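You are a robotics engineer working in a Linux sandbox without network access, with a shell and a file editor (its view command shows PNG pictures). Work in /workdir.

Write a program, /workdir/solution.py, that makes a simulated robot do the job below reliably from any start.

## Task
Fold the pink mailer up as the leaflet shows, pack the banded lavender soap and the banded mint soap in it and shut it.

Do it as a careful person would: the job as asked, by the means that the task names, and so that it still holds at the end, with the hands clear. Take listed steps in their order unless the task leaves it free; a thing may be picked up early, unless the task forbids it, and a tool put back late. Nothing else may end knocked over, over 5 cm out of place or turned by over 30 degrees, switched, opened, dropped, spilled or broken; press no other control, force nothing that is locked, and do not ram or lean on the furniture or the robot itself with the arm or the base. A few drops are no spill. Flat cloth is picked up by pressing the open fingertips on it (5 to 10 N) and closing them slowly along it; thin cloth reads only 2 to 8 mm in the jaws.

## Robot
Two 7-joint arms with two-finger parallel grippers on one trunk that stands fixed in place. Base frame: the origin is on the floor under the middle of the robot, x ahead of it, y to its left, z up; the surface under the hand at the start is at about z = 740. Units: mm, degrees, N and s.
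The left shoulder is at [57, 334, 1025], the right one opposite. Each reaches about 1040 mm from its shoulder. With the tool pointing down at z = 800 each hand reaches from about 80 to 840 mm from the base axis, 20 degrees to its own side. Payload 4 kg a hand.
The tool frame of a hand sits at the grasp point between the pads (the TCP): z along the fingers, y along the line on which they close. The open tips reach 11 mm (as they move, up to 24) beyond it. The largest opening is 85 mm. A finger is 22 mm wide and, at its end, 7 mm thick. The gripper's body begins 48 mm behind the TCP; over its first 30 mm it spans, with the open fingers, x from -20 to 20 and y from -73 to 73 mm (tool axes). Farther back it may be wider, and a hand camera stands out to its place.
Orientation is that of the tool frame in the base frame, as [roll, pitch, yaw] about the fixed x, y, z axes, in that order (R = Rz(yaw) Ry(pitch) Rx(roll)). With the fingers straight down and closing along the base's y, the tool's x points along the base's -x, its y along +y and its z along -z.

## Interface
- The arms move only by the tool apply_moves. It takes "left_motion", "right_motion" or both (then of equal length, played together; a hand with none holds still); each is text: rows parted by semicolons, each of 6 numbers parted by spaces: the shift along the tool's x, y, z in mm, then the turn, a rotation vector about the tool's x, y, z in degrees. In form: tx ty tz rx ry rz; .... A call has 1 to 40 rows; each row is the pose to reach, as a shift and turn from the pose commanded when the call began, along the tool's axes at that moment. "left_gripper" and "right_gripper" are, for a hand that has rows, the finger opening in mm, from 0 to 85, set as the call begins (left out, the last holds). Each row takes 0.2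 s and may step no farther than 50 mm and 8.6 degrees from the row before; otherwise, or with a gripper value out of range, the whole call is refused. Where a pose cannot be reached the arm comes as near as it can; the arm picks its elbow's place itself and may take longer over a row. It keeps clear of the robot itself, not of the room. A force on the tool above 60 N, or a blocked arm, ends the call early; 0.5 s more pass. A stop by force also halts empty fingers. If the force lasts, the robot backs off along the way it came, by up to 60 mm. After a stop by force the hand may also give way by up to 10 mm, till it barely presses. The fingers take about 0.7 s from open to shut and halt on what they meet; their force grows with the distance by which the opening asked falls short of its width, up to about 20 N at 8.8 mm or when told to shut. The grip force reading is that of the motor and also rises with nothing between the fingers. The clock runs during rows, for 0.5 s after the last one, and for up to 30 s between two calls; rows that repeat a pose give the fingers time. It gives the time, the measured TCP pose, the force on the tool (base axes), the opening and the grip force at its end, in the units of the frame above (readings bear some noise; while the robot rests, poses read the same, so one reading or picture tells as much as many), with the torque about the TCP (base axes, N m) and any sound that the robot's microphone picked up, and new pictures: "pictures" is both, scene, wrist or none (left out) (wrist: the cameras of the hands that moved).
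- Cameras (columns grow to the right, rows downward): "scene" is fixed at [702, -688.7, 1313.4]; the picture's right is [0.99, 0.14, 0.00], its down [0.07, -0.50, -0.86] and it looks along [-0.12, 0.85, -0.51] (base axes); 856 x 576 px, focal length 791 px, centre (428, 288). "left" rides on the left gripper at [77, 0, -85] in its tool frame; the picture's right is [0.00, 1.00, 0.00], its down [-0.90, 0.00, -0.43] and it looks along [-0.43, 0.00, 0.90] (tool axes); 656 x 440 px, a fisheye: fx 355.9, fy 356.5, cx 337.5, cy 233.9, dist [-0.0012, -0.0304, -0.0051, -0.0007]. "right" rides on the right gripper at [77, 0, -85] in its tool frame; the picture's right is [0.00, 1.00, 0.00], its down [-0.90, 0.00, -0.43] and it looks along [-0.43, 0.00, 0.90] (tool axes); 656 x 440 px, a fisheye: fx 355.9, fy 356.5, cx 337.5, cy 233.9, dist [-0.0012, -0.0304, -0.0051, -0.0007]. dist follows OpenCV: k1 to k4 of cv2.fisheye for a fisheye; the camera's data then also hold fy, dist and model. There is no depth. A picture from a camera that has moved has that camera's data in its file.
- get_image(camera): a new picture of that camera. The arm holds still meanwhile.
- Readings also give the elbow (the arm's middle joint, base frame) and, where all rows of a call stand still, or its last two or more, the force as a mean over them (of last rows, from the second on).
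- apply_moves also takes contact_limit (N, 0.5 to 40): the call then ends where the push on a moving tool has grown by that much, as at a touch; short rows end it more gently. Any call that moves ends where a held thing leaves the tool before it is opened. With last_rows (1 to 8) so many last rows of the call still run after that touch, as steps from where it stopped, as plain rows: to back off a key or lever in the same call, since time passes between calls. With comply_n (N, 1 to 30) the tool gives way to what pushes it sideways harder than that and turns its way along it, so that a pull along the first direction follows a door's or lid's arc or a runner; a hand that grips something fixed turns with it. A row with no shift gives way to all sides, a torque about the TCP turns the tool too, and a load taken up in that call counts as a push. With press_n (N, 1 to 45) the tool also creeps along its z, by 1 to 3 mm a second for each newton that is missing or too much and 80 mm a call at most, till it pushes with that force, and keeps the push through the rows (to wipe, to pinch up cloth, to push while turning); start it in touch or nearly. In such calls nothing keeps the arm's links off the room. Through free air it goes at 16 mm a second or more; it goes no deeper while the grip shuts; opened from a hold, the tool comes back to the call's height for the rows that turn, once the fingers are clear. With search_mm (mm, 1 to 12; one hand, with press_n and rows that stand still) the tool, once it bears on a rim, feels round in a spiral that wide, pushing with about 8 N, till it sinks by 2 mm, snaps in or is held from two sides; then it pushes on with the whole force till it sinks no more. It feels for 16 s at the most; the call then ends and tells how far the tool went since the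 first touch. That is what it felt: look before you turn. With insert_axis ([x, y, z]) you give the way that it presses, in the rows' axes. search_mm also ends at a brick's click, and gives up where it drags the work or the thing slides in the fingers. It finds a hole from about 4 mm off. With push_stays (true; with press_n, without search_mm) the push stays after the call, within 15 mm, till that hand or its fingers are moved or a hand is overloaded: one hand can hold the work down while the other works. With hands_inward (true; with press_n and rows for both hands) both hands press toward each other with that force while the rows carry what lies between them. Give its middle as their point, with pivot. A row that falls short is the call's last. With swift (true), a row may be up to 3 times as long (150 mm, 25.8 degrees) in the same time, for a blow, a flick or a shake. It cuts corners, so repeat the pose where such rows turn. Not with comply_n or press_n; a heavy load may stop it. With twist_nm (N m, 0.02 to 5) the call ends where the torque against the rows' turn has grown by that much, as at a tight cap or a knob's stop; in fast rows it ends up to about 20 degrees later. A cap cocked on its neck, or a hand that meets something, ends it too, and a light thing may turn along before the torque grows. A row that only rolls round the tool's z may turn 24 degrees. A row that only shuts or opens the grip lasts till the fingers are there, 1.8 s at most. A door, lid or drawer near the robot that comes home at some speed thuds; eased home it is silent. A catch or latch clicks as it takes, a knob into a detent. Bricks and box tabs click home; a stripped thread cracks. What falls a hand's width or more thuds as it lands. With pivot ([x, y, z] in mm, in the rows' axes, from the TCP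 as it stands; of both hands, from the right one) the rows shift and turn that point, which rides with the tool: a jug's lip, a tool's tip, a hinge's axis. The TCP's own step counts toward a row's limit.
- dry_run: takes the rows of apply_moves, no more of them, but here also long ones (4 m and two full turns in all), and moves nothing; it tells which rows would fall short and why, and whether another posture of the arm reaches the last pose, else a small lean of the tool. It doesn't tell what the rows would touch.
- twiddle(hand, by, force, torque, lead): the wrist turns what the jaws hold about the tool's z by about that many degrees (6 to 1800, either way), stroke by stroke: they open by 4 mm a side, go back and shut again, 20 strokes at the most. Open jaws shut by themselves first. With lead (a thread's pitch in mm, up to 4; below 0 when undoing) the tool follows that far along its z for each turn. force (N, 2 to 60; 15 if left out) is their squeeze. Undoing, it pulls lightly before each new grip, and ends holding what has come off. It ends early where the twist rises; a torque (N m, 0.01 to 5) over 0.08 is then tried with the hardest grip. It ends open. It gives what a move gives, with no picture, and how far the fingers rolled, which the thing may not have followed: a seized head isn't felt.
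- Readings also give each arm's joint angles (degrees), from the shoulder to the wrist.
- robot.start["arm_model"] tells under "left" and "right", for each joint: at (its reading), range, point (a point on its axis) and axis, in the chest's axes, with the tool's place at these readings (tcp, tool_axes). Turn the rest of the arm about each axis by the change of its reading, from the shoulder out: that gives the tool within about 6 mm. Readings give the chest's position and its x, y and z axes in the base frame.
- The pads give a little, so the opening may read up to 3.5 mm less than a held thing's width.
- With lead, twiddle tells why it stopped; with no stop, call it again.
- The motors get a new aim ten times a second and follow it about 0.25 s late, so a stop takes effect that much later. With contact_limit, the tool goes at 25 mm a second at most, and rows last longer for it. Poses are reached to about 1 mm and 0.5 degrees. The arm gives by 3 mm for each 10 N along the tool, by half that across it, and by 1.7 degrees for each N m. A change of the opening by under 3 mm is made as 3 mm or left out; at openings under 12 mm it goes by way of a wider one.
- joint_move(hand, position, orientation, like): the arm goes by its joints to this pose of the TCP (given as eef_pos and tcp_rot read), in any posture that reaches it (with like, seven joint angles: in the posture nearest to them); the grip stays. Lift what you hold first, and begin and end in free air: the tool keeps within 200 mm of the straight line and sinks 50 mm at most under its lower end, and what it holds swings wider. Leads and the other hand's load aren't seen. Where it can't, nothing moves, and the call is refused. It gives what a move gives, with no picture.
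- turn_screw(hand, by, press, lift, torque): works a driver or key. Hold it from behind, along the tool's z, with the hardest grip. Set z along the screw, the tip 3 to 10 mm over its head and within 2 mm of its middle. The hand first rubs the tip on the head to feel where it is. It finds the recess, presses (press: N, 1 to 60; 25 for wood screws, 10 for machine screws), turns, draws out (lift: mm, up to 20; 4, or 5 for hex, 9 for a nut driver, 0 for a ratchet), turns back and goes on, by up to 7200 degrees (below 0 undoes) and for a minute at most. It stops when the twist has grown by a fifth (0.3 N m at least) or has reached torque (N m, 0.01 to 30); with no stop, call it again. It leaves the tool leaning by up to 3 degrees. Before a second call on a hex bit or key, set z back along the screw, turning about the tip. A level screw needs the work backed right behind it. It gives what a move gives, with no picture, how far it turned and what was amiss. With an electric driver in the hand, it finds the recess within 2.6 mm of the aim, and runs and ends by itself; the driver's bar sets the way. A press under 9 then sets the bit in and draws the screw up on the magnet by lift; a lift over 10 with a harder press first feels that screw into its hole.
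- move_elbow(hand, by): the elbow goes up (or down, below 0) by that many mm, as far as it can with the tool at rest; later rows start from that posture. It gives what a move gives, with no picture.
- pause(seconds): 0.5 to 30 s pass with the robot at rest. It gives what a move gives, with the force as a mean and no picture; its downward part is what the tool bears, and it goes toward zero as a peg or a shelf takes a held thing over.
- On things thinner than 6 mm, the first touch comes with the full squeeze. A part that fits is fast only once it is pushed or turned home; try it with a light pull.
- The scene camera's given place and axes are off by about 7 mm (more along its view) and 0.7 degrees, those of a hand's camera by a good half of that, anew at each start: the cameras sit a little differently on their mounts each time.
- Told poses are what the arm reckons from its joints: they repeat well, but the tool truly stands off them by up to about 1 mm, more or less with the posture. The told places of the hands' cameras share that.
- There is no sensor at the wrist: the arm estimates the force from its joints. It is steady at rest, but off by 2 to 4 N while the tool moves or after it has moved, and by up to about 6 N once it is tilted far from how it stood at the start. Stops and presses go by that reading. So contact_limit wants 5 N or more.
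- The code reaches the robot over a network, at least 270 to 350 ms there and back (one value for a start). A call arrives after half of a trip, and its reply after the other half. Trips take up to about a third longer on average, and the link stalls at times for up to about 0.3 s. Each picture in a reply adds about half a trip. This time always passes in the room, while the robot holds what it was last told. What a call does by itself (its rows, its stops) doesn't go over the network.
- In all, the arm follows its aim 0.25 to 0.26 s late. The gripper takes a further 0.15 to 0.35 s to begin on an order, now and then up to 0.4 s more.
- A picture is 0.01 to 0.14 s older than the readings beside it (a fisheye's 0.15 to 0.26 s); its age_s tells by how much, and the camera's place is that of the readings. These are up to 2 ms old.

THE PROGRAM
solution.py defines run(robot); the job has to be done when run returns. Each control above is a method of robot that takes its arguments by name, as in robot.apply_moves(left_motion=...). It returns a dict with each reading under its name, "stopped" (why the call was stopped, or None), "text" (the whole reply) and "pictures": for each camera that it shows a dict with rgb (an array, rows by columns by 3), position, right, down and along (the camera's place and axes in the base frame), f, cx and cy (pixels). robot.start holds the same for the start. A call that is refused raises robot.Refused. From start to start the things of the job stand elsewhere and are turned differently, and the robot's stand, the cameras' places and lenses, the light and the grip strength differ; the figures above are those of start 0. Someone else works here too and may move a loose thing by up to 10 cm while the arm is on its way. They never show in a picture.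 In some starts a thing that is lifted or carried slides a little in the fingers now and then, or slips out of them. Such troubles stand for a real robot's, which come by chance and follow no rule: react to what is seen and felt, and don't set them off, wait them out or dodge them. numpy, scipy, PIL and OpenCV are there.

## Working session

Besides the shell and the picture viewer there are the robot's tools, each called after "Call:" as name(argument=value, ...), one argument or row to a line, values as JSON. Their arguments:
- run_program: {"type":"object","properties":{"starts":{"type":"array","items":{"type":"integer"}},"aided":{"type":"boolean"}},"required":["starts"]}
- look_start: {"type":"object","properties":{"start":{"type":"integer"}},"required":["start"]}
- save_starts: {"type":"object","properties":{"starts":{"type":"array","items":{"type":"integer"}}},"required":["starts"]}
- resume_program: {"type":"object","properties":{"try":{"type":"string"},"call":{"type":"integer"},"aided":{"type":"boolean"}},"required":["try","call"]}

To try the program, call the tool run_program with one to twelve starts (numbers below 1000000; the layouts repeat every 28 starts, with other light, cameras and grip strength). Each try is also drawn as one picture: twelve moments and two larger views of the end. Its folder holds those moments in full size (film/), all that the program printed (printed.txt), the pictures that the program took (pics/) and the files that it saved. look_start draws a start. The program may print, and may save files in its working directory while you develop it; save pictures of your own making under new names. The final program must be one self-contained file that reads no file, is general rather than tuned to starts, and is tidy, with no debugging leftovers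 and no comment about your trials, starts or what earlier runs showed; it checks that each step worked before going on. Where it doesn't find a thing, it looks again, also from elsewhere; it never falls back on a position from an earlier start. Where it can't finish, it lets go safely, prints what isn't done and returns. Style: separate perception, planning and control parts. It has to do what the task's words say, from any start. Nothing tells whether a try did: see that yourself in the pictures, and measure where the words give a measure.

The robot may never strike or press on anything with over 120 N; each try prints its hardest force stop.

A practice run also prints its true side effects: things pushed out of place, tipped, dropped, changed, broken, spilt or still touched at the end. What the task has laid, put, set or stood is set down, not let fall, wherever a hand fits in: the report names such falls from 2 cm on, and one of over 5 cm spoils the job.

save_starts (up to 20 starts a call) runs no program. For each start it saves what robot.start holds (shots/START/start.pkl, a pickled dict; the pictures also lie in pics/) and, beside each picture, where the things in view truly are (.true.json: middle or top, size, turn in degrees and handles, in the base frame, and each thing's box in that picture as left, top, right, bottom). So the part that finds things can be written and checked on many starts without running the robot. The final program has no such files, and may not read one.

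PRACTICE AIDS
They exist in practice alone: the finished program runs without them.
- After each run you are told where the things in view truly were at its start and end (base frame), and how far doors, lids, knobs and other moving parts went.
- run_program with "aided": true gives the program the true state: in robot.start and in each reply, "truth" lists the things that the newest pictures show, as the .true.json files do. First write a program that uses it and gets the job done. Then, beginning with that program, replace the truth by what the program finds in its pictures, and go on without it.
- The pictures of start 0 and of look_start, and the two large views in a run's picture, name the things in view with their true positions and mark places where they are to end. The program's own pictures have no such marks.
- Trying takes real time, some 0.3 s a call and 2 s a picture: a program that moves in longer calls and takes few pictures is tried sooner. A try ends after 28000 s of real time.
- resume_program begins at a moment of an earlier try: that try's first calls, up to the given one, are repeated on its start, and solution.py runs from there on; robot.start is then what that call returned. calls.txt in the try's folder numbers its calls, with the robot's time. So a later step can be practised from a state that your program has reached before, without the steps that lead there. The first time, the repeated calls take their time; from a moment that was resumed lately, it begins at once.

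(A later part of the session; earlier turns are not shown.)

```bash
cd /workdir && cat src/30_arm.py src/40_strokes.py
```

```text
# ======================================================================================== planning

# Balls that cover the hand with its camera and plug: x, y, z in the tool's frame, and radius.
HAND_BALLS = np.array([(0, 22, -5, 28), (0, -22, -5, 28), (0, 35, -60, 32), (0, -35, -60, 32), (0, 0, -110, 42),
                       (0, 0, -160, 46), (82, 0, -100, 26), (56, 25, -154, 32), (56, -25, -154, 32),
                       (-44, 0, -106, 22), (0, 0, -210, 46)], float)
# Balls along the arm: between which two joints, how far along, and radius.
ARM_BALLS = ((5, 6, 0.5, 46), (5, 6, 0, 52), (3, 5, 0.8, 48), (3, 5, 0.6, 48), (3, 5, 0.4, 48), (3, 5, 0.2, 50),
             (3, 5, 0, 60), (1, 3, 0.8, 52), (1, 3, 0.6, 52), (1, 3, 0.4, 52))
RADII = np.r_[HAND_BALLS[:, 3], [ball[3] for ball in ARM_BALLS]]


class Arm:
    """Kinematics of one arm. Every method takes many postures at once."""

    LEVER = 300.0  # mm that count as much as one radian

    def __init__(self, start, hand):
        model = start['arm_model'][hand]
        chest = pose(start['chest position'], np.array(start['chest axes']).T)
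        self.reading = np.array(model['at'])
        self.low, self.high = np.array(model['range']).T
        self.points = apply(chest, model['point'])
        self.axes = np.array(model['axis']) @ chest[:3, :3].T
        self.axes /= np.linalg.norm(self.axes, axis=1, keepdims=True)
        self.cross = np.cross(np.eye(3), self.axes[:, None])
        self.tool = chest @ pose(model['tcp'], from_rotvec(to_rotvec(np.array(model['tool_axes']).T)))
        straight, points, axes = self.forward(np.zeros((1, 7)))
        self.senses = np.sign(axes[0].sum(1))
        self.straight_tool = straight[0, :3, :3]
        self.shoulder = np.r_[points[0, 0, :2], points[0, 1, 2]]
        self.upper, self.fore, self.hand = np.diff(np.r_[points[0, [1, 3, 5], 2], straight[0, 2, 3]])

    def forward(self, joints):
        """Tool poses, joint points and joint axes."""
        count = len(joints)
        change = np.radians(joints - self.reading)[..., None, None]
        turns = np.eye(3) + np.sin(change) * self.cross + (1 - np.cos(change)) * (self.cross @ self.cross)
        rotation, point = np.tile(np.eye(3), (count, 1, 1)), np.tile(self.points[0], (count, 1))
        points, axes = np.empty((count, 7, 3)), np.empty((count, 7, 3))
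        links = np.diff(np.vstack([self.points, self.tool[:3, 3]]), axis=0)
        for i in range(7):
            points[:, i], axes[:, i] = point, rotation @ self.axes[i]
            rotation = rotation @ turns[:, i]
            point = point + rotation @ links[i]
        tool = np.tile(np.eye(4), (count, 1, 1))
        tool[:, :3, :3], tool[:, :3, 3] = rotation @ self.tool[:3, :3], point
        return tool, points, axes

    def solve(self, joints, goals, rounds, keep_elbow=False):
        """Least joint motion to the goals. Gives the joints and by how much they fall short."""
        for i in range(rounds + 1):
            tool, points, axes = self.forward(joints)
            turn = np.cross(tool[:, :3, :3], goals[..., :3, :3], axis=-2).sum(-1) / 2
            error = np.hstack([goals[..., :3, 3] - tool[:, :3, 3], turn * self.LEVER])
            short = np.linalg.norm(error, axis=1)
            if i == rounds or short.max() < 0.5:
                return joints, short
            jacobian = np.concatenate([np.cross(axes, tool[:, None, :3, 3] - points), axes * self.LEVER], 2)
            if keep_elbow:
                jacobian[:, 2] = 0
            normal = jacobian.transpose(0, 2, 1) @ jacobian + 100 * np.eye(6)
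            change = np.degrees(jacobian @ np.linalg.solve(normal, error[..., None]))[..., 0]
            joints = joints + change / np.maximum(1, np.abs(change).max(1, keepdims=True) / 30)

    def postures(self, goals, rolls):
        """For each goal, the postures with the given rolls of the upper arm and either bend of the wrist."""
        count = len(goals)
        goals = np.repeat(goals, 2 * len(rolls), axis=0)
        roll, bend = np.tile(np.repeat(rolls, 2), count), np.tile([1, -1], count * len(rolls))
        wrist = goals[:, :3, 3] - self.hand * goals[:, :3, 2] - self.shoulder
        span = np.linalg.norm(wrist, axis=1)
        elbow = (span ** 2 - self.upper ** 2 - self.fore ** 2) / (2 * self.upper * self.fore)
        elbow = np.degrees(np.arccos(np.clip(elbow, -0.9, 0.98)))
        x, y, z = self.fore * sin(elbow) * cos(roll), self.fore * sin(elbow) * sin(roll), self.upper + self.fore * cos(elbow)
        lift = np.degrees(np.arccos(np.clip(wrist[:, 2] / np.hypot(x, z), -1, 1)) - np.arctan2(x, z))
        swing = bearing(wrist) - np.degrees(np.arctan2(y, x * cos(lift) + z * sin(lift)))
        forearm = rot('ZYZ', np.c_[swing, lift, roll]) @ rot('y', elbow[:, None])
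        rest = forearm.transpose(0, 2, 1) @ goals[:, :3, :3] @ self.straight_tool.T
        joints = np.c_[swing, lift, roll, elbow, bearing(rest[:, :, 2] * bend[:, None]),
                       bend * np.degrees(np.arccos(np.clip(rest[:, 2, 2], -1, 1))),
                       bearing(rest[:, 2] * bend[:, None] * (-1, 1, 1))]
        joints, short = self.solve(joints * self.senses, goals, 4, keep_elbow=True)
        return wrap(joints), short

    def follow(self, joints, path):
        """Joints along paths (one per posture), as the robot moves them, and the worst shortfall."""
        course, worst = [], 0
        for i in range(path.shape[1]):
            joints, short = self.solve(joints, path[:, i], 3)
            course.append(joints)
            worst = np.maximum(worst, short)
        return np.stack(course, 1), worst

    def margin(self, joints):
        """Degrees left to the nearest joint limit, or to the wrist's singular posture."""
        limits = np.minimum(joints - self.low, self.high - joints)
        limits[..., 3] = np.minimum(limits[..., 3], joints[..., 3] - 15)
        singular = np.hypot(joints[..., 5], 0.4 * wrap(joints[..., 4] - 90, 180))
        return np.minimum(limits.min(-1), singular - 4)

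    def balls(self, joints):
        """Middles of the balls that cover hand and arm."""
        tool, points, _ = self.forward(joints.reshape(-1, 7))
        hand = HAND_BALLS[:, :3] @ tool[:, :3, :3].transpose(0, 2, 1) + tool[:, None, :3, 3]
        arm = np.stack([points[:, a] * (1 - t) + points[:, b] * t for a, b, t, _ in ARM_BALLS], 1)
        return np.concatenate([hand, arm], 1).reshape(*joints.shape[:-1], -1, 3)


# Hand paths are written for the right hand in the mailer's frame; the left hand plays their mirror image.
# A crease keeps about 0.6 of the angle that it was bent to, so each is bent well past a right angle.

STIFFNESS = 2.8  # N per mm with which the arm gives along the tool


@dataclass
class Move:
    """Tool poses that are played in one go."""
    poses: list
    width: float = None  # opening of the jaws, set as the move begins
    settle: int = 0      # rows at rest after the last pose
    dwell: float = 0     # seconds to stay there
    step: float = 40     # longest row
    push: float = 0      # force with which the hand should then bear down


def poses_of(moves, hand, frame=np.eye(4)):
    return [frame @ (mirrored(p) if hand == 'left' else p) for move in moves for p in move.poses]


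class Hold:
    """Fingertips pressed down on the card."""

    def __init__(self, touch, width, force, hover=25):
        heights = (5, 1, -2, -6, -force / STIFFNESS - 1.5)
        self.touch = touch
        self.down = [Move([raised(touch, hover)], width),
                     Move([raised(touch, z) for z in heights], settle=1, step=25, push=force)]
        self.up = [Move([raised(touch, 10), raised(touch, hover)])]

    @classmethod
    def on_blank(cls, x, y, lean, camera, width=0, force=30, hover=25):
        touch = tool((x, y, 0), camera, leaning(0, lean), width)
        return cls(raised(touch, CARD - apply(touch, finger_outline(width))[:, 2].min()), width, force, hover)


class Edge:
    """Finger poses at the free edge of a flat panel: X runs outward from its crease, Y along it."""

    def __init__(self, x, y, outward, length, width, camera_inward):
        self.frame = pose((x, y, 0), rot('z', outward))
        self.length, self.width = length, width
        self.facing = 1 if camera_inward else -1
        self.half = width / 2 + 7.5

    def finger(self, X, Z, which=0, up=0, yaw=0, roll=0, pitch=0, Y=0):
        """Puts a finger's inner side, up from its tip, at (X, Z); which is the finger at +Y or -Y."""
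        lean = rot('y', pitch) @ rot('z', yaw) @ rot('x', roll)
        offset = (11 * self.facing, self.facing * which * self.half, -up)
        return self.frame @ tool((X, Y + which * self.half, Z), 90 + 90 * self.facing, lean, self.width, offset)

    def pry(self, lead, squeeze, rise, curl=0.0):
        """One finger lifts the edge by friction while the other stays low and then takes it on its face.

        Gives the moves and the hand's roll at their end.
        """
        yaw, X = 6 * lead, self.length

        def roll(height):
            return lead * np.degrees(np.arcsin(height / 2 / self.half))

        def spun(hand_pose, which):
            pivot = np.array([X - squeeze - curl * rise ** 2, which * self.half, rise])
            return self.frame @ pose(pivot, rot('z', -yaw)) @ pose(-pivot) @ inverse(self.frame) @ hand_pose

        meet = [self.finger(X + gap, z, lead, yaw=yaw) for gap, z in ((8, 8), (4, -0.5), (-squeeze, -0.5))]
        lift = [self.finger(X - squeeze - curl * z * z, z - 0.5, lead, yaw=yaw, roll=roll(z)) for z in (rise / 2, rise)]
        lift.append(spun(lift[-1], lead))
        lift.append(spun(lift[-1], -lead))
        return [Move([self.finger(X + 8, 20)], self.width), Move(meet, step=6), Move(lift)], roll(rise)

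    def push(self, angle, up=12, deeper=0):
        """Both fingers behind the panel when it stands at an angle."""
        radius = self.length - deeper - (up if angle > 90 else 0)
        return self.finger(radius * cos(angle) + 1.5 * sin(angle), 1.5 + radius * sin(angle) - 1.5 * cos(angle),
                           up=0 if angle > 90 else up)


class FrontWall:
    """Lifts the wall while the other hand holds close by, then creases it while that hand holds farther off."""

    name = 'front wall'

    def __init__(self):
        edge = Edge(35, -HALF_DEPTH, -90, 64.5, 20, camera_inward=False)
        self.lift, roll = edge.pry(-1, squeeze=8, rise=8, curl=1 / 130)
        path = [edge.finger(edge.length * cos(a) + 1.5 * sin(a) - 8, 1.5 + edge.length * sin(a) - 1.5 * cos(a),
                            1, 7, 6 * left, roll * left) for a, left in ((11, 0.75), (17, 0.5), (23, 0.25), (30, 0))]
        path += [edge.push(a, 7 + (a - 30) / 12, 7 * (90 - a) / 60) for a in np.linspace(37, 88, 8)]
        self.lift.append(Move(path + [edge.push(a) for a in np.linspace(88, 30, 5)]))
        self.crease = [Move([edge.push(a) for a in np.linspace(30, 150, 12)], settle=1, dwell=2),
                       Move([edge.push(a) for a in np.linspace(150, 65, 8)] + [edge.finger(48, 85)])]
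        self.holds = Hold.on_blank(-25, 5, 45, 90), Hold.on_blank(35, 25, 40, 90, force=25)


class BackWall:
    """Gets under the tuck flap's side edge, raises wall and lid as one, then creases the wall low down."""

    name = 'back wall'

    def __init__(self):
        edge = Edge(0, 243, 0, 71.5, 12, camera_inward=True)
        self.lift, roll = edge.pry(1, squeeze=4, rise=7)
        under = [edge.finger(edge.length - inward, 176 * sin(a), -1, up, -6 * left, roll * left, pitch,
                             Y=HALF_DEPTH + 176 * cos(a) - 243 + edge.half)
                 for a, up, pitch, left, inward in ((3.5, 5, 8, 0.7, 4), (5, 5, 22, 0.3, 3.5), (7, 8, 37, 0, 2.5),
                                                    (10, 16, 48, 0, 0))]
        self.lift += [Move(under), Move([self.behind(a) for a in (12, 20, 30, 40, 50, 60, 70, 60, 48, 37, 25)], 0)]
        over = [self.behind(*row) for row in (
            (100, 183, 58, 48, 15), (110, 175, 55, 45, 28), (115, 140, 50, 42, 32), (120, 105, 45, 36, 35, 4),
            (126, 75, 40, 28, 35, 2), (134, 55, 30, 20, 30, 0), (141, 50, 10, 12, 0, 0), (150, 48, 5, 10, 0, 0),
            (157, 48, 5, 10, 0, 0))]
        back = over[::-1] + [self.behind(a) for a in (90, 80, 70)]
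        self.crease = [Move([self.behind(a) for a in np.linspace(40, 90, 6)] + over, settle=1, dwell=14),
                       Move(back + [shifted(back[-1], 70, 10, 10)])]
        self.holds = Hold.on_blank(-10, 8, 30, 0, hover=80), Hold.on_blank(168, 0, 20, 0, width=70, hover=80)

    @staticmethod
    def behind(angle, height=186, x=60, lean=50, toward=0, bend=6):
        """Fingers behind the wall at its angle, at a distance up from its crease; the lid bends on a little."""
        top = np.array([0, HALF_DEPTH + WALL * cos(angle), 1.5 + WALL * sin(angle)])
        along = np.array([0, cos(angle + bend), sin(angle + bend)])
        normal = np.array([0, sin(angle + bend), -cos(angle + bend)])
        hand = tool(top + (x, 0, 0) + (height - WALL) * along, 180, leaning(toward, lean))
        return touching(hand, top, normal, lambda p: p[:, 0] < (71.5 if angle < 105 else 135))


class Pinch:
    """Holds the box by its front wall, which also sets that wall upright."""

    def __init__(self):
        def at(y):
            return tool((28, y, 16), 0, leaning(0, 18), CARD)

        self.grip = at(-HALF_DEPTH)
        self.close = [Move([backed(at(-60), 75)], 34), Move([backed(at(-59), 35), self.grip], step=20),
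                      Move([self.grip], 0, settle=3)]
        self.down = [Move([raised(self.grip, -4)])]
        self.up = [Move([self.grip], 26, settle=2), Move([backed(self.grip, 30), backed(self.grip, 85)])]


def fold_ear(end):
    """Folds the ear of the back wall (end 1) or the front wall (end -1) in."""
    wall = 85 if end > 0 else 90
    up, inward = np.array([0, end * cos(wall), sin(wall)]), np.array([0, -end * sin(wall), cos(wall)])
    root, out = np.array([85, HALF_DEPTH * end, 1.5]), np.array([1, 0, 0])

    def behind(angle):
        along, normal = cos(angle) * out + sin(angle) * inward, sin(angle) * out - cos(angle) * inward
        lean = np.interp(angle, [45, 130], [42, 32]) if end > 0 else 30
        toward = np.interp(angle, [0, 110], [0, -50 if end > 0 else 15])
        hand = tool(root + 34 * along + 24 * up, toward, leaning(toward, lean))
        return touching(hand, root, normal, lambda p: ((p - root) @ along < 52) & ((p - root) @ up < WALL))

    path = [behind(a) for a in np.linspace(-5, 162 if end > 0 else 146, 14)]
    return [Move([backed(behind(-30), 85)], 0), Move([behind(-30)] + path, settle=1, dwell=4),
            Move(path[-2:4:-1] + [backed(path[5], 85)])]


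def right_back_wall():
    """Pushes the flat wing forward: a back wall that leans out props the side wall open with its ear."""
    def at(x, y):
        return tool((x, y, 112), 0, leaning(0, 50))

    return [Move([at(170, 135)], 0), Move([at(100, 135), at(100, 79), at(100, 59)], settle=2, step=15),
            Move([at(100, 100), at(190, 100)])]


class SideWall:
    """Raises the side flap, rolls its inner wall over between the jaws and presses its tabs home."""

    def __init__(self):
        edge = Edge(HALF_WIDTH, 0, 0, 134, 12, camera_inward=True)
        self.lift, roll = edge.pry(1, squeeze=4, rise=7)
        under = [edge.finger(edge.length * cos(a) - inward, edge.length * sin(a), -1, up, -6 * left, roll * left, pitch)
                 for a, up, pitch, left, inward in ((4.5, 5, 8, 0.7, 4), (7, 5, 20, 0.3, 3.5), (11, 8, 32, 0, 3),
                                                    (17, 14, 40, 0, 2))]
        self.lift.append(Move(under))
        rise = [self.behind(a, 12, d, 40, 180) for a, d in ((22, 50), (32, 46), (42, 42), (52, 38), (62, 35), (72, 33))]
        rise += [self.behind(80, 12, 33, 32, 180), self.behind(84, 12, 33, 30, 135, 8), self.behind(84, 12, 33, 30, 90, 15)]
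        wide = 44
        over = [self.behind(91, bend, 34 - bend / 22, 25, 90, 15, wide) for bend in (15, 30, 45, 60, 75, 90)]
        over += [self.astride(42, wide, 18, 91), self.astride(34, wide, 9), self.astride(26, wide), self.astride(20, wide)]
        self.roll = [Move(rise, 0),
                     Move([self.behind(84, 12, 33, 30, 90, 15, wide * k) for k in (0.3, 0.6, 0.9, 1)], wide), Move(over)]
        shut = self.astride(20, 10)
        self.close = [Move([self.astride(20, 24)], 24, settle=2), Move([shut], 0, settle=3),
                      Move([shut], 24, settle=2), Move([backed(shut, 75)])]

        def above(z):
            return tool((83, 4, z), 90, rot('x', 15), offset=(11, 0, 0))

        self.seat = [Move([above(88)], 0, settle=2), Move([above(z) for z in (76, 71, 67, 63, 59)], settle=2),
                     Move([above(70), above(100)])]
        self.leave = [Move([shifted(above(140), 40, -30)])]

    @staticmethod
    def behind(angle, bend, distance, lean, camera, tilt=0, width=0):
        """The inner finger on the inner wall, at a distance from the wall top, which is bent over by so much."""
        def ray(degrees):
            return np.array([cos(degrees), 0, sin(degrees)])

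        top = np.array([HALF_WIDTH, 0, 1.5]) + 65.2 * ray(angle) + 6.9 * ray(angle + bend / 2)
        along, outline = ray(angle + bend), finger_outline(width)
        hand = tool(top + distance * along, camera, rot('x', tilt) @ leaning(0, lean), width,
                    (0, -width / 2 - 3.75 if width else 0, 0))
        return touching(hand, top, ray(angle + bend - 90), lambda p: (p - top) @ along < 63,
                        outline=outline[outline[:, 1] < 0] if width else outline)

    @staticmethod
    def astride(z, width, lean=0, x=89.5):
        """Jaws around the double wall, the outer finger against it."""
        return tool((x, 0, z), 90, rot('x', 15) @ leaning(0, lean), width, (0, width / 2, 0))


def hold_on_rim():
    """Holds the box by the outer edge of a finished side wall, clear of the lid's way."""
    hold = Hold(tool((89.6, -21, RIM), 0, leaning(0, 15), 40, (-3, 0, 0)), 40, 28)
    away = shifted(hold.touch, 60, -20, 70)
    hold.down.insert(0, Move([away], 40))
    hold.up.append(Move([away]))
    return hold


def lid_corner(lid, flap):
    """The tuck flap's crease, and the directions along the lid toward it and along the flap from it.

    The lid's angle is counted from upright, the flap's from the lid.
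    """
    along_lid, along_flap = (np.array([0, -sin(a), cos(a)]) for a in (lid, lid + flap))
    return np.array([0, HALF_DEPTH, 1.5 + WALL]) + LID * along_lid, along_lid, along_flap


def fold_tuck(camera):
    """Takes the flap's side edge loosely between the jaws and rolls the hand, which puts no load on the box."""
    def fork(lid, flap, play=0, x=58):
        corner, _, along = lid_corner(lid, flap)
        return tool(corner + 26 * along + (x, 0, 0), camera, rot('x', lid + flap + play) @ rot('y', 90), 6)

    bend = [fork(min(10, flap / 2), flap, 7) for flap in np.linspace(8, 104, 13)]
    rest = [fork(1, 57, x=x) for x in (58, 90, 150)]
    return [Move([fork(0, 0, x=150)], 56), Move([fork(0, 0)]), Move([fork(0, 0)], 6, settle=4),
            Move(bend, settle=1, dwell=6), Move([fork(6, 85, 3), rest[0]]), Move(rest[:1], 26, settle=2), Move(rest[1:])]


def fold_wing():
    def behind(angle):
        root = np.array([77, HALF_DEPTH + np.interp(angle, [70, 130], [0, 14]), 104])
        along, normal = np.array([cos(angle), -sin(angle), 0]), np.array([sin(angle), cos(angle), 0])
        toward = np.interp(angle, [0, 120], [0, -55])
        hand = tool(root + 40 * along, toward, leaning(toward, 44))
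        return touching(hand, root, normal, lambda p: ((p - root) @ along < 56) & (p[:, 2] < 150))

    path = [behind(a) for a in np.linspace(-5, 172, 15)]
    return [Move([backed(behind(-35), 90)], 0), Move([behind(-35)] + path, settle=1, dwell=5),
            Move(path[-2:5:-1] + [backed(path[6], 85)])]


class Lid:
    """Carries lid and tuck flap down between two fingertips, so that the flap goes in behind the front wall.

    The jaws come down wide, to get the rear finger behind the lid however it leans.
    """

    WIDE, WIDTH = 70, 44
    X = 35

    def __init__(self, camera, tilt):
        self.camera, self.tilt = camera, tilt
        down = [self.on_flap(*row) for row in ((-2, 52, 28), (-2, 68, 31), (1, 82, 36), (6, 98, 43))]
        carry = [self.astride(a, np.interp(a, [15, 40], [112, 122]), max(0, a - 20) * 0.7) for a in np.linspace(15, 66, 10)]
        corner, along, _ = lid_corner(66, 122)
        behind = (corner - self.tips(66, 122, 32) - rot('x', 32)[:, 1] * self.WIDTH / 2) @ along
        free = [self.on_lid(a, lean, behind) for a, lean in ((66, 22), (67, 11), (70, 0))]
        self.tuck = [Move([raised(down[0], 45)], self.WIDE), Move(down, step=15), Move(down[-1:], self.WIDTH, settle=2),
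                     Move(carry), Move(free)]
        self.press = [Move([self.on_lid(a, 0, behind) for a in (75, 80, 85, 90, 93)], settle=1, dwell=10),
                      Move([self.on_lid(a, 0, behind) for a in (90, 87, 84, 80, 70)] + [raised(free[-1], 60)])]

    def hand(self, point, lean=0, width=WIDTH):
        """The lower corners of the fingertips on either side of a point."""
        return tool(point + (self.X, 0, 0), self.camera, rot('x', lean) @ rot('y', self.tilt), width,
                    (11 * cos(self.camera), 0, 0))

    def on_flap(self, lid, flap, distance):
        corner, _, along = lid_corner(lid, flap)
        return self.hand(corner + distance * along + (0, self.WIDE / 2, 2), width=self.WIDE)

    def tips(self, lid, flap, lean):
        """The point between the fingertips when the rear one is on the lid and the front one on the flap."""
        corner, *directions = lid_corner(lid, flap)
        normals = np.array([(d[2], -d[1]) for d in directions])
        half = rot('x', lean)[1:, 1] * self.WIDTH / 2
        return np.r_[0, np.linalg.solve(normals, (normals * [corner[1:] - half, corner[1:] + half]).sum(1) + CARD / 2)]

    def astride(self, lid, flap, lean):
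        return self.hand(self.tips(lid, flap, lean), lean)

    def on_lid(self, lid, lean, behind):
        corner, along, _ = lid_corner(lid, 90)
        tip = corner - behind * along + CARD / 2 * np.array([0, along[2], -along[1]])
        return self.hand(tip - rot('x', lean)[:, 1] * self.WIDTH / 2, lean)


class SoapGrip:
    """Takes a soap across its width (in its frame, y along it) and lays it beside the middle of the box.

    The hand is tipped toward -y, so that its camera looks straight down and later clears the lid.
    In the box it leans toward the middle as well, or the wide part of the fingers would meet the side wall.
    """

    def __init__(self, tilt, camera):
        grip = tool((0, 0, 7.5), camera, rot('x', tilt), SOAP[1])
        self.hover = [Move([raised(grip, 110)], 80)]
        self.take = [Move([raised(grip, z) for z in (40, 20, 8, 3)]), Move([grip], 0, settle=3), Move([raised(grip, 30)])]
        laid = pose((-7, 0, CARD + 0.5), rot('y', 15)) @ pose((-SOAP[1] / 2, 0, 0)) @ grip
        self.lower = [Move([raised(laid, 85)]), Move([raised(laid, z) for z in (60, 35, 15, 5, 0)])]
        self.let_go = [Move([laid], 60, settle=3), Move([backed(laid, 120)], step=25)]
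```

```bash
cd /workdir && cat src/50_route.py src/60_control.py dev/base.py dev/model.py m dev/try.py tmp/lib.py tmp/t1.py
```

```text
def key_poses(poses, step=60, turn=20):
    """A path thinned out or filled in to about even steps, for judging it."""
    kept = [poses[0]]
    for candidate in poses[1:-1]:
        change = inverse(kept[-1]) @ candidate
        if np.linalg.norm(change[:3, 3]) > step / 2 or np.linalg.norm(to_rotvec(change[:3, :3])) > turn / 2:
            kept.append(candidate)
    return np.array(kept[:1] + subdivide(kept[0], kept[1:] + poses[-1:], step, turn))


def box_clearance(balls, radii, frame, low, high):
    local = apply(inverse(frame), balls)
    return (np.linalg.norm(np.maximum(0, np.maximum(low - local, local - high)), axis=-1) - radii).min(-1)


def trunk_clearance(balls):
    """Distance from the robot's mast and from the plate that its arms stand on."""
    mast = (np.linalg.norm(balls[..., :2], axis=-1) - RADII - 45).min(-1)
    count = len(HAND_BALLS) + 4
    return np.minimum(mast, box_clearance(balls[..., :count, :], RADII[:count], np.eye(4), (-130, -430, 0), (130, 430, 900)))


def arm_clearance(balls, others, hands_too=True):
    gaps = np.linalg.norm(balls[..., None, :] - others, axis=-1) - RADII[:, None] - RADII
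    if not hands_too:
        gaps[..., :len(HAND_BALLS), :len(HAND_BALLS)] = np.inf
    return gaps.min((-1, -2))


@dataclass
class Route:
    """Up from where the hand is, over by the joints, and down to where its work begins."""
    rise: np.ndarray
    swings: list  # of (pose, joints)
    score: float


class Planner:
    """Judges paths by the room that they leave to the joints and around the arm.

    A score is in degrees of joint travel; a clearance counts half a degree for each mm.
    """

    ROLLS = np.arange(-75.0, 76, 15)
    AMPLE = 22.0

    def __init__(self, start, room):
        self.arms = {hand: Arm(start, hand) for hand in HANDS}
        self.room = room

    def work_scores(self, hand, paths, rolls=ROLLS[1::2], others=None, hands_too=True):
        """For each path, the postures to begin it in and their scores."""
        arm = self.arms[hand]
        joints, _ = arm.postures(paths[:, 0], rolls)
        course, short = arm.follow(joints, np.repeat(paths, 2 * len(rolls), axis=0))
        balls = arm.balls(course)
        clearance = np.minimum(trunk_clearance(balls), self.room.clearance(balls, RADII) + 20)
        if others is not None:
            clearance = np.minimum(clearance, arm_clearance(balls, others, hands_too) + 10)
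        scores = np.minimum(arm.margin(course), clearance / 2).min(1) - 3 * np.maximum(0, short - 2)
        return joints.reshape(len(paths), -1, 7), scores.reshape(len(paths), -1)

    def swing_clearance(self, hand, first, last, others, keep_out):
        """Least clearance on the straight ways in joint space from one posture to each of some others."""
        arm = self.arms[hand]
        line = first + (last - first)[:, None] * np.linspace(0, 1, 15)[:, None]
        balls = arm.balls(line)
        clearance = np.minimum.reduce([trunk_clearance(balls), self.room.clearance(balls, RADII),
                                       arm_clearance(balls, others), box_clearance(balls, RADII, *keep_out),
                                       (balls[..., 2] - RADII).min(-1) - TABLE_Z - 30])
        # The robot takes another way where the tool would stray or sink too far.
        tips = balls[..., :2, :].mean(-2)
        chord = tips[:, :1] + (tips[:, -1:] - tips[:, :1]) * np.linspace(0, 1, 15)[:, None]
        stray = np.linalg.norm(tips[:, :, None] - chord[:, None], axis=-1).min(-1).max(-1)
        sink = tips[:, [0, -1], 2].min(1) - tips[..., 2].min(1)
        ends = np.minimum(clearance[:, 0], clearance[:, -1])
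        return np.minimum.reduce([clearance.min(1) + np.clip(20 - ends, 0, 15), 220 - stray, 75 - sink])

    @staticmethod
    def lifted_clear(hand_pose, keep_out, extra):
        for height in range(0, 300, 15):
            balls = apply(raised(hand_pose, height), HAND_BALLS[:, :3])
            if (box_clearance(balls, HAND_BALLS[:, 3], *keep_out) > 20
                    and (balls[:, 2] - HAND_BALLS[:, 3]).min() > TABLE_Z + 60):
                break
        return raised(hand_pose, height + extra)

    def route(self, hand, joints, now, poses, other_joints, other_holds, keep_out):
        """The best way for a hand to the first of the poses, in a posture that suits them all."""
        arm, best = self.arms[hand], None
        others = self.arms[OTHER[hand]].balls(other_joints)
        rest = resting_pose(hand)
        stops = arm.postures(rest[None], self.ROLLS[3:8:2])[0][::2]
        for rise_more, drop_more in ((0, 0), (60, 60), (120, 0), (0, 120), (140, 140)):
            rise, drop = self.lifted_clear(now, keep_out, rise_more), self.lifted_clear(poses[0], keep_out, drop_more)
            risen, short = arm.follow(joints[None], key_poses([now, rise])[None])
            risen = risen[0, -1]
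            goals, scores = (a[0] for a in self.work_scores(hand, key_poses([drop] + poses)[None], self.ROLLS,
                                                            others, not other_holds))
            scores = np.minimum(scores, self.AMPLE) - 3 * max(0, short[0] - 2) - (rise_more + drop_more) / 100
            first_legs = self.swing_clearance(hand, risen, stops, others, keep_out)
            for stop, first_leg in [(None, np.inf)] + list(zip(stops, first_legs)):
                origin = risen if stop is None else stop
                clearance = np.minimum(first_leg, self.swing_clearance(hand, origin, goals, others, keep_out))
                total = scores - np.maximum(0, 30 - clearance) - np.abs(goals - origin).max(1) / 60 - 5 * (stop is not None)
                i = total.argmax()
                if best is None or total[i] > best.score:
                    best = Route(rise, ([] if stop is None else [(rest, stop)]) + [(drop, goals[i])], total[i])
            if best.score > self.AMPLE - 6:
                break
        return best


def resting_pose(hand):
    return tool((400, -400 * SIDE[hand], TABLE_Z + 290), 0)


# ========================================================================================= control


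class Trouble(Exception):
    """A step didn't go as it should."""


class Hands:
    """Moves the hands through absolute poses and keeps the robot's last readings."""

    def __init__(self, robot):
        self.robot, self.reading = robot, robot.start
        self.commanded = {hand: self.measured(hand) for hand in HANDS}
        self.aim = dict(self.commanded)
        self.width = {hand: round(self.reading[hand + '_grip_width']) for hand in HANDS}
        self.heard = ''

    def measured(self, hand):
        return pose(self.reading[hand + '_eef_pos'], rot('xyz', self.reading[hand + '_tcp_rot']))

    def joints(self, hand):
        return np.array(self.reading[hand + '_joint angles'])

    def opening(self, hand):
        return self.reading[hand + '_grip_width']

    def give(self, hand):
        """How far the hand is pushed off its aim."""
        return self.measured(hand)[:3, 3] - self.aim[hand][:3, 3]

    def call(self, control, **arguments):
        try:
            self.reading = getattr(self.robot, control)(**arguments)
        except self.robot.Refused as refusal:
            raise Trouble(f'the robot refused a move: {refusal}') from refusal
        self.heard += self.reading.get('heard') or ''
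        if self.reading['stopped']:
            self.commanded = {hand: self.measured(hand) for hand in HANDS}
        return self.reading['stopped']

    def move(self, hand, poses, width=None, settle=0, step=40, carrying=False):
        """Takes a hand through poses in the base frame, while the other keeps its place and its push."""
        rows = subdivide(self.aim[hand], poses, step, 8) + poses[-1:] * settle
        interruptions = 0
        while rows:
            rows = subdivide(self.commanded[hand], rows[:1], 45, 8) + rows[1:]
            batch, rows = rows[:40], rows[40:]
            arguments = {hand + '_motion': self.rows_text(hand, batch)}
            if width not in (None, self.width[hand]):
                arguments[hand + '_gripper'] = self.width[hand] = width
            other = OTHER[hand]
            if self.commanded[other] is not self.aim[other]:
                arguments[other + '_motion'] = self.rows_text(other, [self.aim[other]] * len(batch))
            self.commanded.update({hand: batch[-1], other: self.aim[other]})
            stopped = self.call('apply_moves', **arguments)
            self.aim[hand] = self.commanded[hand]
            if 'out of reach' in self.reading['text']:
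                self.aim[hand] = self.commanded[hand] = self.measured(hand)
                raise Trouble(f'the {hand} hand fell short of a pose')
            if stopped:
                interruptions += 1
                if carrying or 'left the tool' not in stopped or interruptions > 3:
                    self.aim = dict(self.commanded)
                    raise Trouble(stopped)
                rows = batch[int(stopped.split('row ')[1].split()[0]) - 1:] + rows

    def rows_text(self, hand, poses):
        changes = [inverse(self.commanded[hand]) @ p for p in poses]
        return '; '.join(' '.join(f'{v:.3f}' for v in (*c[:3, 3], *to_rotvec(c[:3, :3]))) for c in changes)

    def play(self, hand, moves, frame, carrying=False):
        for move in moves:
            self.move(hand, poses_of([move], hand, frame), move.width, move.settle, move.step, carrying)
            if move.push:
                missing = move.push / STIFFNESS - self.give(hand)[2]
                if missing > 6:
                    raise Trouble(f'the {hand} hand found nothing to press on')
                if missing > 1.5:
                    self.move(hand, [raised(self.aim[hand], -missing)])
            if move.dwell:
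                self.call('pause', seconds=move.dwell)

    def swing(self, hand, goal, joints):
        """Goes by the joints, through free air, to a pose in a given posture."""
        self.aim[hand] = self.commanded[hand] = goal
        stopped = self.call('joint_move', hand=hand, position=goal[:3, 3].tolist(), like=joints.tolist(),
                            orientation=roll_pitch_yaw(goal[:3, :3]))
        if stopped:
            self.aim = dict(self.commanded)
            raise Trouble(stopped)

    def picture(self, camera):
        return self.robot.get_image(camera=camera)['pictures'][camera]


import pickle
np.set_printoptions(precision=1, suppress=True, linewidth=200)
class NoRoom:
    def clearance(s,balls,radii): return np.full(balls.shape[:-2],500.)
class Dev:
    """truth-based driver for experiments"""
    def __init__(s,robot,frame,tall=240):
        s.h=Hands(robot); s.p=Planner(robot.start if 'arm_model' in robot.start else MODEL,NoRoom()); s.frame=frame; s.tall=tall; s.holding=set(); s.T={}; s.told={}; s.n=0; s.log=[]; s.parking=False; s.rest={h:resting_pose(h) for h in HANDS}
        call=s.h.call
        def spy(c,**k):
            r=call(c,**k); s.n+=1; s.note(s.h.reading); s.log.append((c,k,{a:b for a,b in s.h.reading.items() if a!='pictures'}))
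            if r: print('  STOP',r[:70])
            if s.h.reading.get('heard'): print('  heard',s.h.reading['heard'])
            return r
        s.h.call=spy; s.note(robot.start)
    def note(s,o):
        for t in o.get('truth') or []: s.T[t['name']]=t
    def look(s,c='scene'): s.note(s.h.robot.get_image(camera=c)); s.n+=1
    def show(s,tag,hand,look=True):
        if look: s.look()
        m=s.T['pink mailer']; out=''
        for n,t in sorted(s.T.items()):
            if 'now' in t and n.startswith('pink') and abs(s.told.get(n,0)-t['now'])>=1:
                s.told[n]=t['now']; out+=' %s=%.0f'%(''.join(w[0] for w in n.split()[2:]).upper(),t['now'])
        print('%s [%d] t=%.0f %s e(%.1f,%.1f,%.1f) w%.0f | %d,%d y%d t%d%s'%(tag,s.n,s.h.reading['time_s'],hand[0].upper(),*(s.frame[:3,:3].T@s.h.give(hand)),s.h.opening(hand),*m['centre'][:2],m['yaw'],m['tilt'],out))
        pickle.dump(s.log,open('log.pkl','wb'))
    def enter(s,hand,moves,frame=None,poses=None):
        poses=poses or poses_of(moves,hand,s.frame if frame is None else frame); o=OTHER[hand]
        r=s.p.route(hand,s.h.joints(hand),s.h.aim[hand],poses,s.h.joints(o),o in s.holding,(s.frame,(-135,-70,0),(135,110,s.tall)))
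        if r.score<8 and o not in s.holding and poses[0] is not s.rest[hand] and s.h.aim[o] is not s.rest[o] and not s.parking:
            s.parking=True; s.enter(o,None,poses=[s.rest[o]]); s.enter(hand,None,poses=poses); s.parking=False; return
        print('  route',hand,'%.0f'%r.score,len(r.swings),r.swings[-1][1].round())
        if r.rise[2,3]>s.h.aim[hand][2,3]+1: s.h.move(hand,[r.rise],step=45)
        for p,q in r.swings:
            s.h.swing(hand,p,q)
            if np.abs(s.h.joints(hand)-q).max()>6: print('  got',s.h.joints(hand))
    def play(s,hand,moves,tags='',frame=None):
        tags=tags.split()
        for i,m in enumerate(moves):
            s.h.play(hand,[m],s.frame if frame is None else frame)
            if i<len(tags) and tags[i]!='-': s.show(tags[i],hand)
    def do(s,hand,moves,tags=''): s.enter(hand,moves); s.play(hand,moves,tags)
    def hold(s,hand,k): s.do(hand,k.down); s.holding.add(hand); s.show('held',hand,False)
    def free(s,hand,k): s.play(hand,k.up); s.holding.discard(hand)
    def side(s,hand):
        w=SideWall(); s.do(hand,w.lift+w.roll+w.close+w.seat+w.leave,'- - - under - - *down - *shut open - - *seat rel')
    def soap(s,hand,name):
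        t=s.T[name]; c=np.array(t['centre']); az=bearing(c[:2]-s.p.arms[hand].shoulder[:2]); u=az+wrap(t['yaw']-az,180); F=on_table(c[0],c[1],u-90); g=SoapGrip(22,90)
        s.enter(hand,g.hover+g.take,F); s.play(hand,g.hover,'',F); s.look(hand); s.play(hand,g.take,'- grip lift',F)
        s.do(hand,g.lower+g.let_go,'- *set - out'); t=s.T[name]; print('  soap at',apply(inverse(s.frame),t['centre']),t['yaw'],t['tilt'])
    def sync(s):
        s.look(); m=s.T['pink mailer']; s.frame=on_table(*m['centre'][:2],m['yaw'])
    def lid(s,hand,cam=180,tilt=30):
        l=Lid(cam,tilt); s.do(hand,l.tuck+l.press,'- *down *astride *in free shut rel')
def run(robot):
    try: main(robot)
    except Trouble as e: print('TROUBLE',e)
MODEL={'arm_model': {'left': {'at': [-15.91, 17.7, -32.5, 86.84, 9.6, 78.28, 162.72], 'range': [[-175.0, 175.0], [-126.0, 126.0], [-175.0, 175.0], [2.0, 145.0], [-175.0, 175.0], [-117.0, 117.0], [-175.0, 175.0]], 'point': [[60.0, 330.0, -128.4], [58.5, 335.2, 0.0], [118.3, 358.8, 200.4], [178.1, 370.3, 401.9], [371.3, 303.5, 360.5], [470.3, 272.5, 339.0], [470.1, 272.3, 171.5]], 'axis': [[0.0, 0.0, -1.0], [-0.2741, 0.9617, 0.0], [0.2923, 0.0833, 0.9527], [0.261, 0.9514, -0.1633], [0.9347, -0.2914, -0.2034], [0.2976, 0.9547, -0.0001], [-0.0003, 0.0, -1.0]], 'slides': [False, False, False, False, False, False, False], 'tcp': [470.1, 272.3, 29.5], 'tool_axes': [[-1.0, 0.0005, 0.0003], [0.0005, 1.0, 0.0], [-0.0003, 0.0, -1.0]]}, 'right': {'at': [-18.11, 5.93, 22.07, 99.26, -2.09, 75.3, -138.98], 'range': [[-175.0, 175.0], [-126.0, 126.0], [-175.0, 175.0], [2.0, 145.0], [-175.0, 175.0], [-117.0, 117.0], [-175.0, 175.0]], 'point': [[60.0, -330.0, -128.4], [58.3, -335.1, 0.0], [77.0, -347.9, 209.3], [101.8, -349.8, 418.3], [258.8, -476.3, 365.0], [336.6, -542.9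, 338.0], [336.2, -543.1, 170.5]], 'axis': [[0.0, 0.0, 1.0], [0.3108, 0.9505, 0.0], [-0.0982, 0.0321, -0.9946], [0.6432, 0.7647, -0.0388], [-0.7337, 0.63, 0.2545], [0.6508, 0.7593, -0.0036], [0.0029, 0.0022, 1.0]], 'slides': [False, False, False, False, False, False, False], 'tcp': [335.8, -543.4, 28.5], 'tool_axes': [[-1.0, -0.0073, 0.003], [-0.0073, 1.0, -0.0022], [-0.0029, -0.0022, -1.0]]}}, 'chest axes': [[1.0, -0.0004, 0.0], [0.0004, 1.0, 0.0], [0.0, 0.0, 1.0]], 'chest position': [0.0, 0.0, 1024.9]}
#!/bin/bash
# m 'stmt; stmt'  -> solution.py with that main
cd /workdir; printf 'def main(robot):\n    %s\n' "$1" > tmp/main.py; cat src/0*.py src/10*.py src/30*.py src/40*.py src/50*.py src/60*.py dev/model.py dev/base.py tmp/main.py > solution.py
#!/usr/bin/env python3
"""try.py x y yaw [k]: runs solution.py on the replica; b.show tags starting with * are drawn"""
import sys,os,time,numpy as np,cv2
sys.path.insert(0,'/workdir/dev'); from sim import Sim
os.chdir('/workdir/tmp'); x,y,yaw=map(float,sys.argv[1:4]); G={'__name__':'sol'}
exec(compile(open('/workdir/solution.py').read(),'solution.py','exec'),G)
S=Sim(x,y,yaw,soaps=[('banded lavender soap',(627,276,749.5),-74),('banded mint soap',(683,-276,749.5),19)],physics='k' not in sys.argv[4:],preset={k:float(a.split('=')[1]) for a in sys.argv[4:] if '=' in a for k in a.split('=')[0].split(',')}); t=time.time(); ims=[]; show=G['Dev'].show
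def hook(b,tag='',*a,**k):
    show(b,tag,*a,**k)
    if tag.startswith('*'): ims.append(cv2.putText(S.draw(),tag,(4,16),0,.55,(0,0,0))); S.contacts('c' in sys.argv[4:])
G['Dev'].show=hook
try: G['run'](S)
finally:
    if ims: cv2.imwrite('/workdir/tmp/a.png',np.vstack(ims[-4:]))
    print('sim %.0f s, real %.0f s'%(S.t,time.time()-t))
import sys,glob,time,pickle,json,os
sys.path.insert(0,'/workdir/tmp'); from cam import truth,start,load
for f in sorted(glob.glob('/workdir/src/*.py')): exec(compile(open(f).read(),f,'exec'))
np.set_printoptions(precision=1,suppress=True,linewidth=200)
exec(open('/workdir/tmp/lib.py').read())
for s in map(int,sys.argv[1:]):
    S=start(s); T=truth(s); t0=time.time(); C={c:Camera(c) for c in S['pictures']}; V=[View(p,C[c]) for c,p in S['pictures'].items()]
    m=search_blank(V); t1=time.time(); tm=T['pink mailer']; tp=np.array([*tm['centre'][:2],tm['yaw']])
    f,h,mi=fit_mailer(V,m,np.r_[1e-3,np.full(16,1.)],list(C.values())); t2=time.time()
    out=''
    for n in SOAPS:
        t=T['banded %s soap'%n]; out+=' | '+n[0]
        for v in V:
            for g in find_soap(v,n): out+=' (%.0f %.0f %.0f:%.1f)'%(*(g.place[:2]-t['centre'][:2]),wrap(g.place[2]+90-t['yaw'],180),g.misfit)
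    e=lambda m:np.r_[m.place[:2]-tp[:2],wrap(m.place[2]-tp[2])]
    print(s,e(m),e(f),h,mi,'%.1f %.1f %.1f'%(t1-t0,t2-t1,time.time()-t2),out)
```

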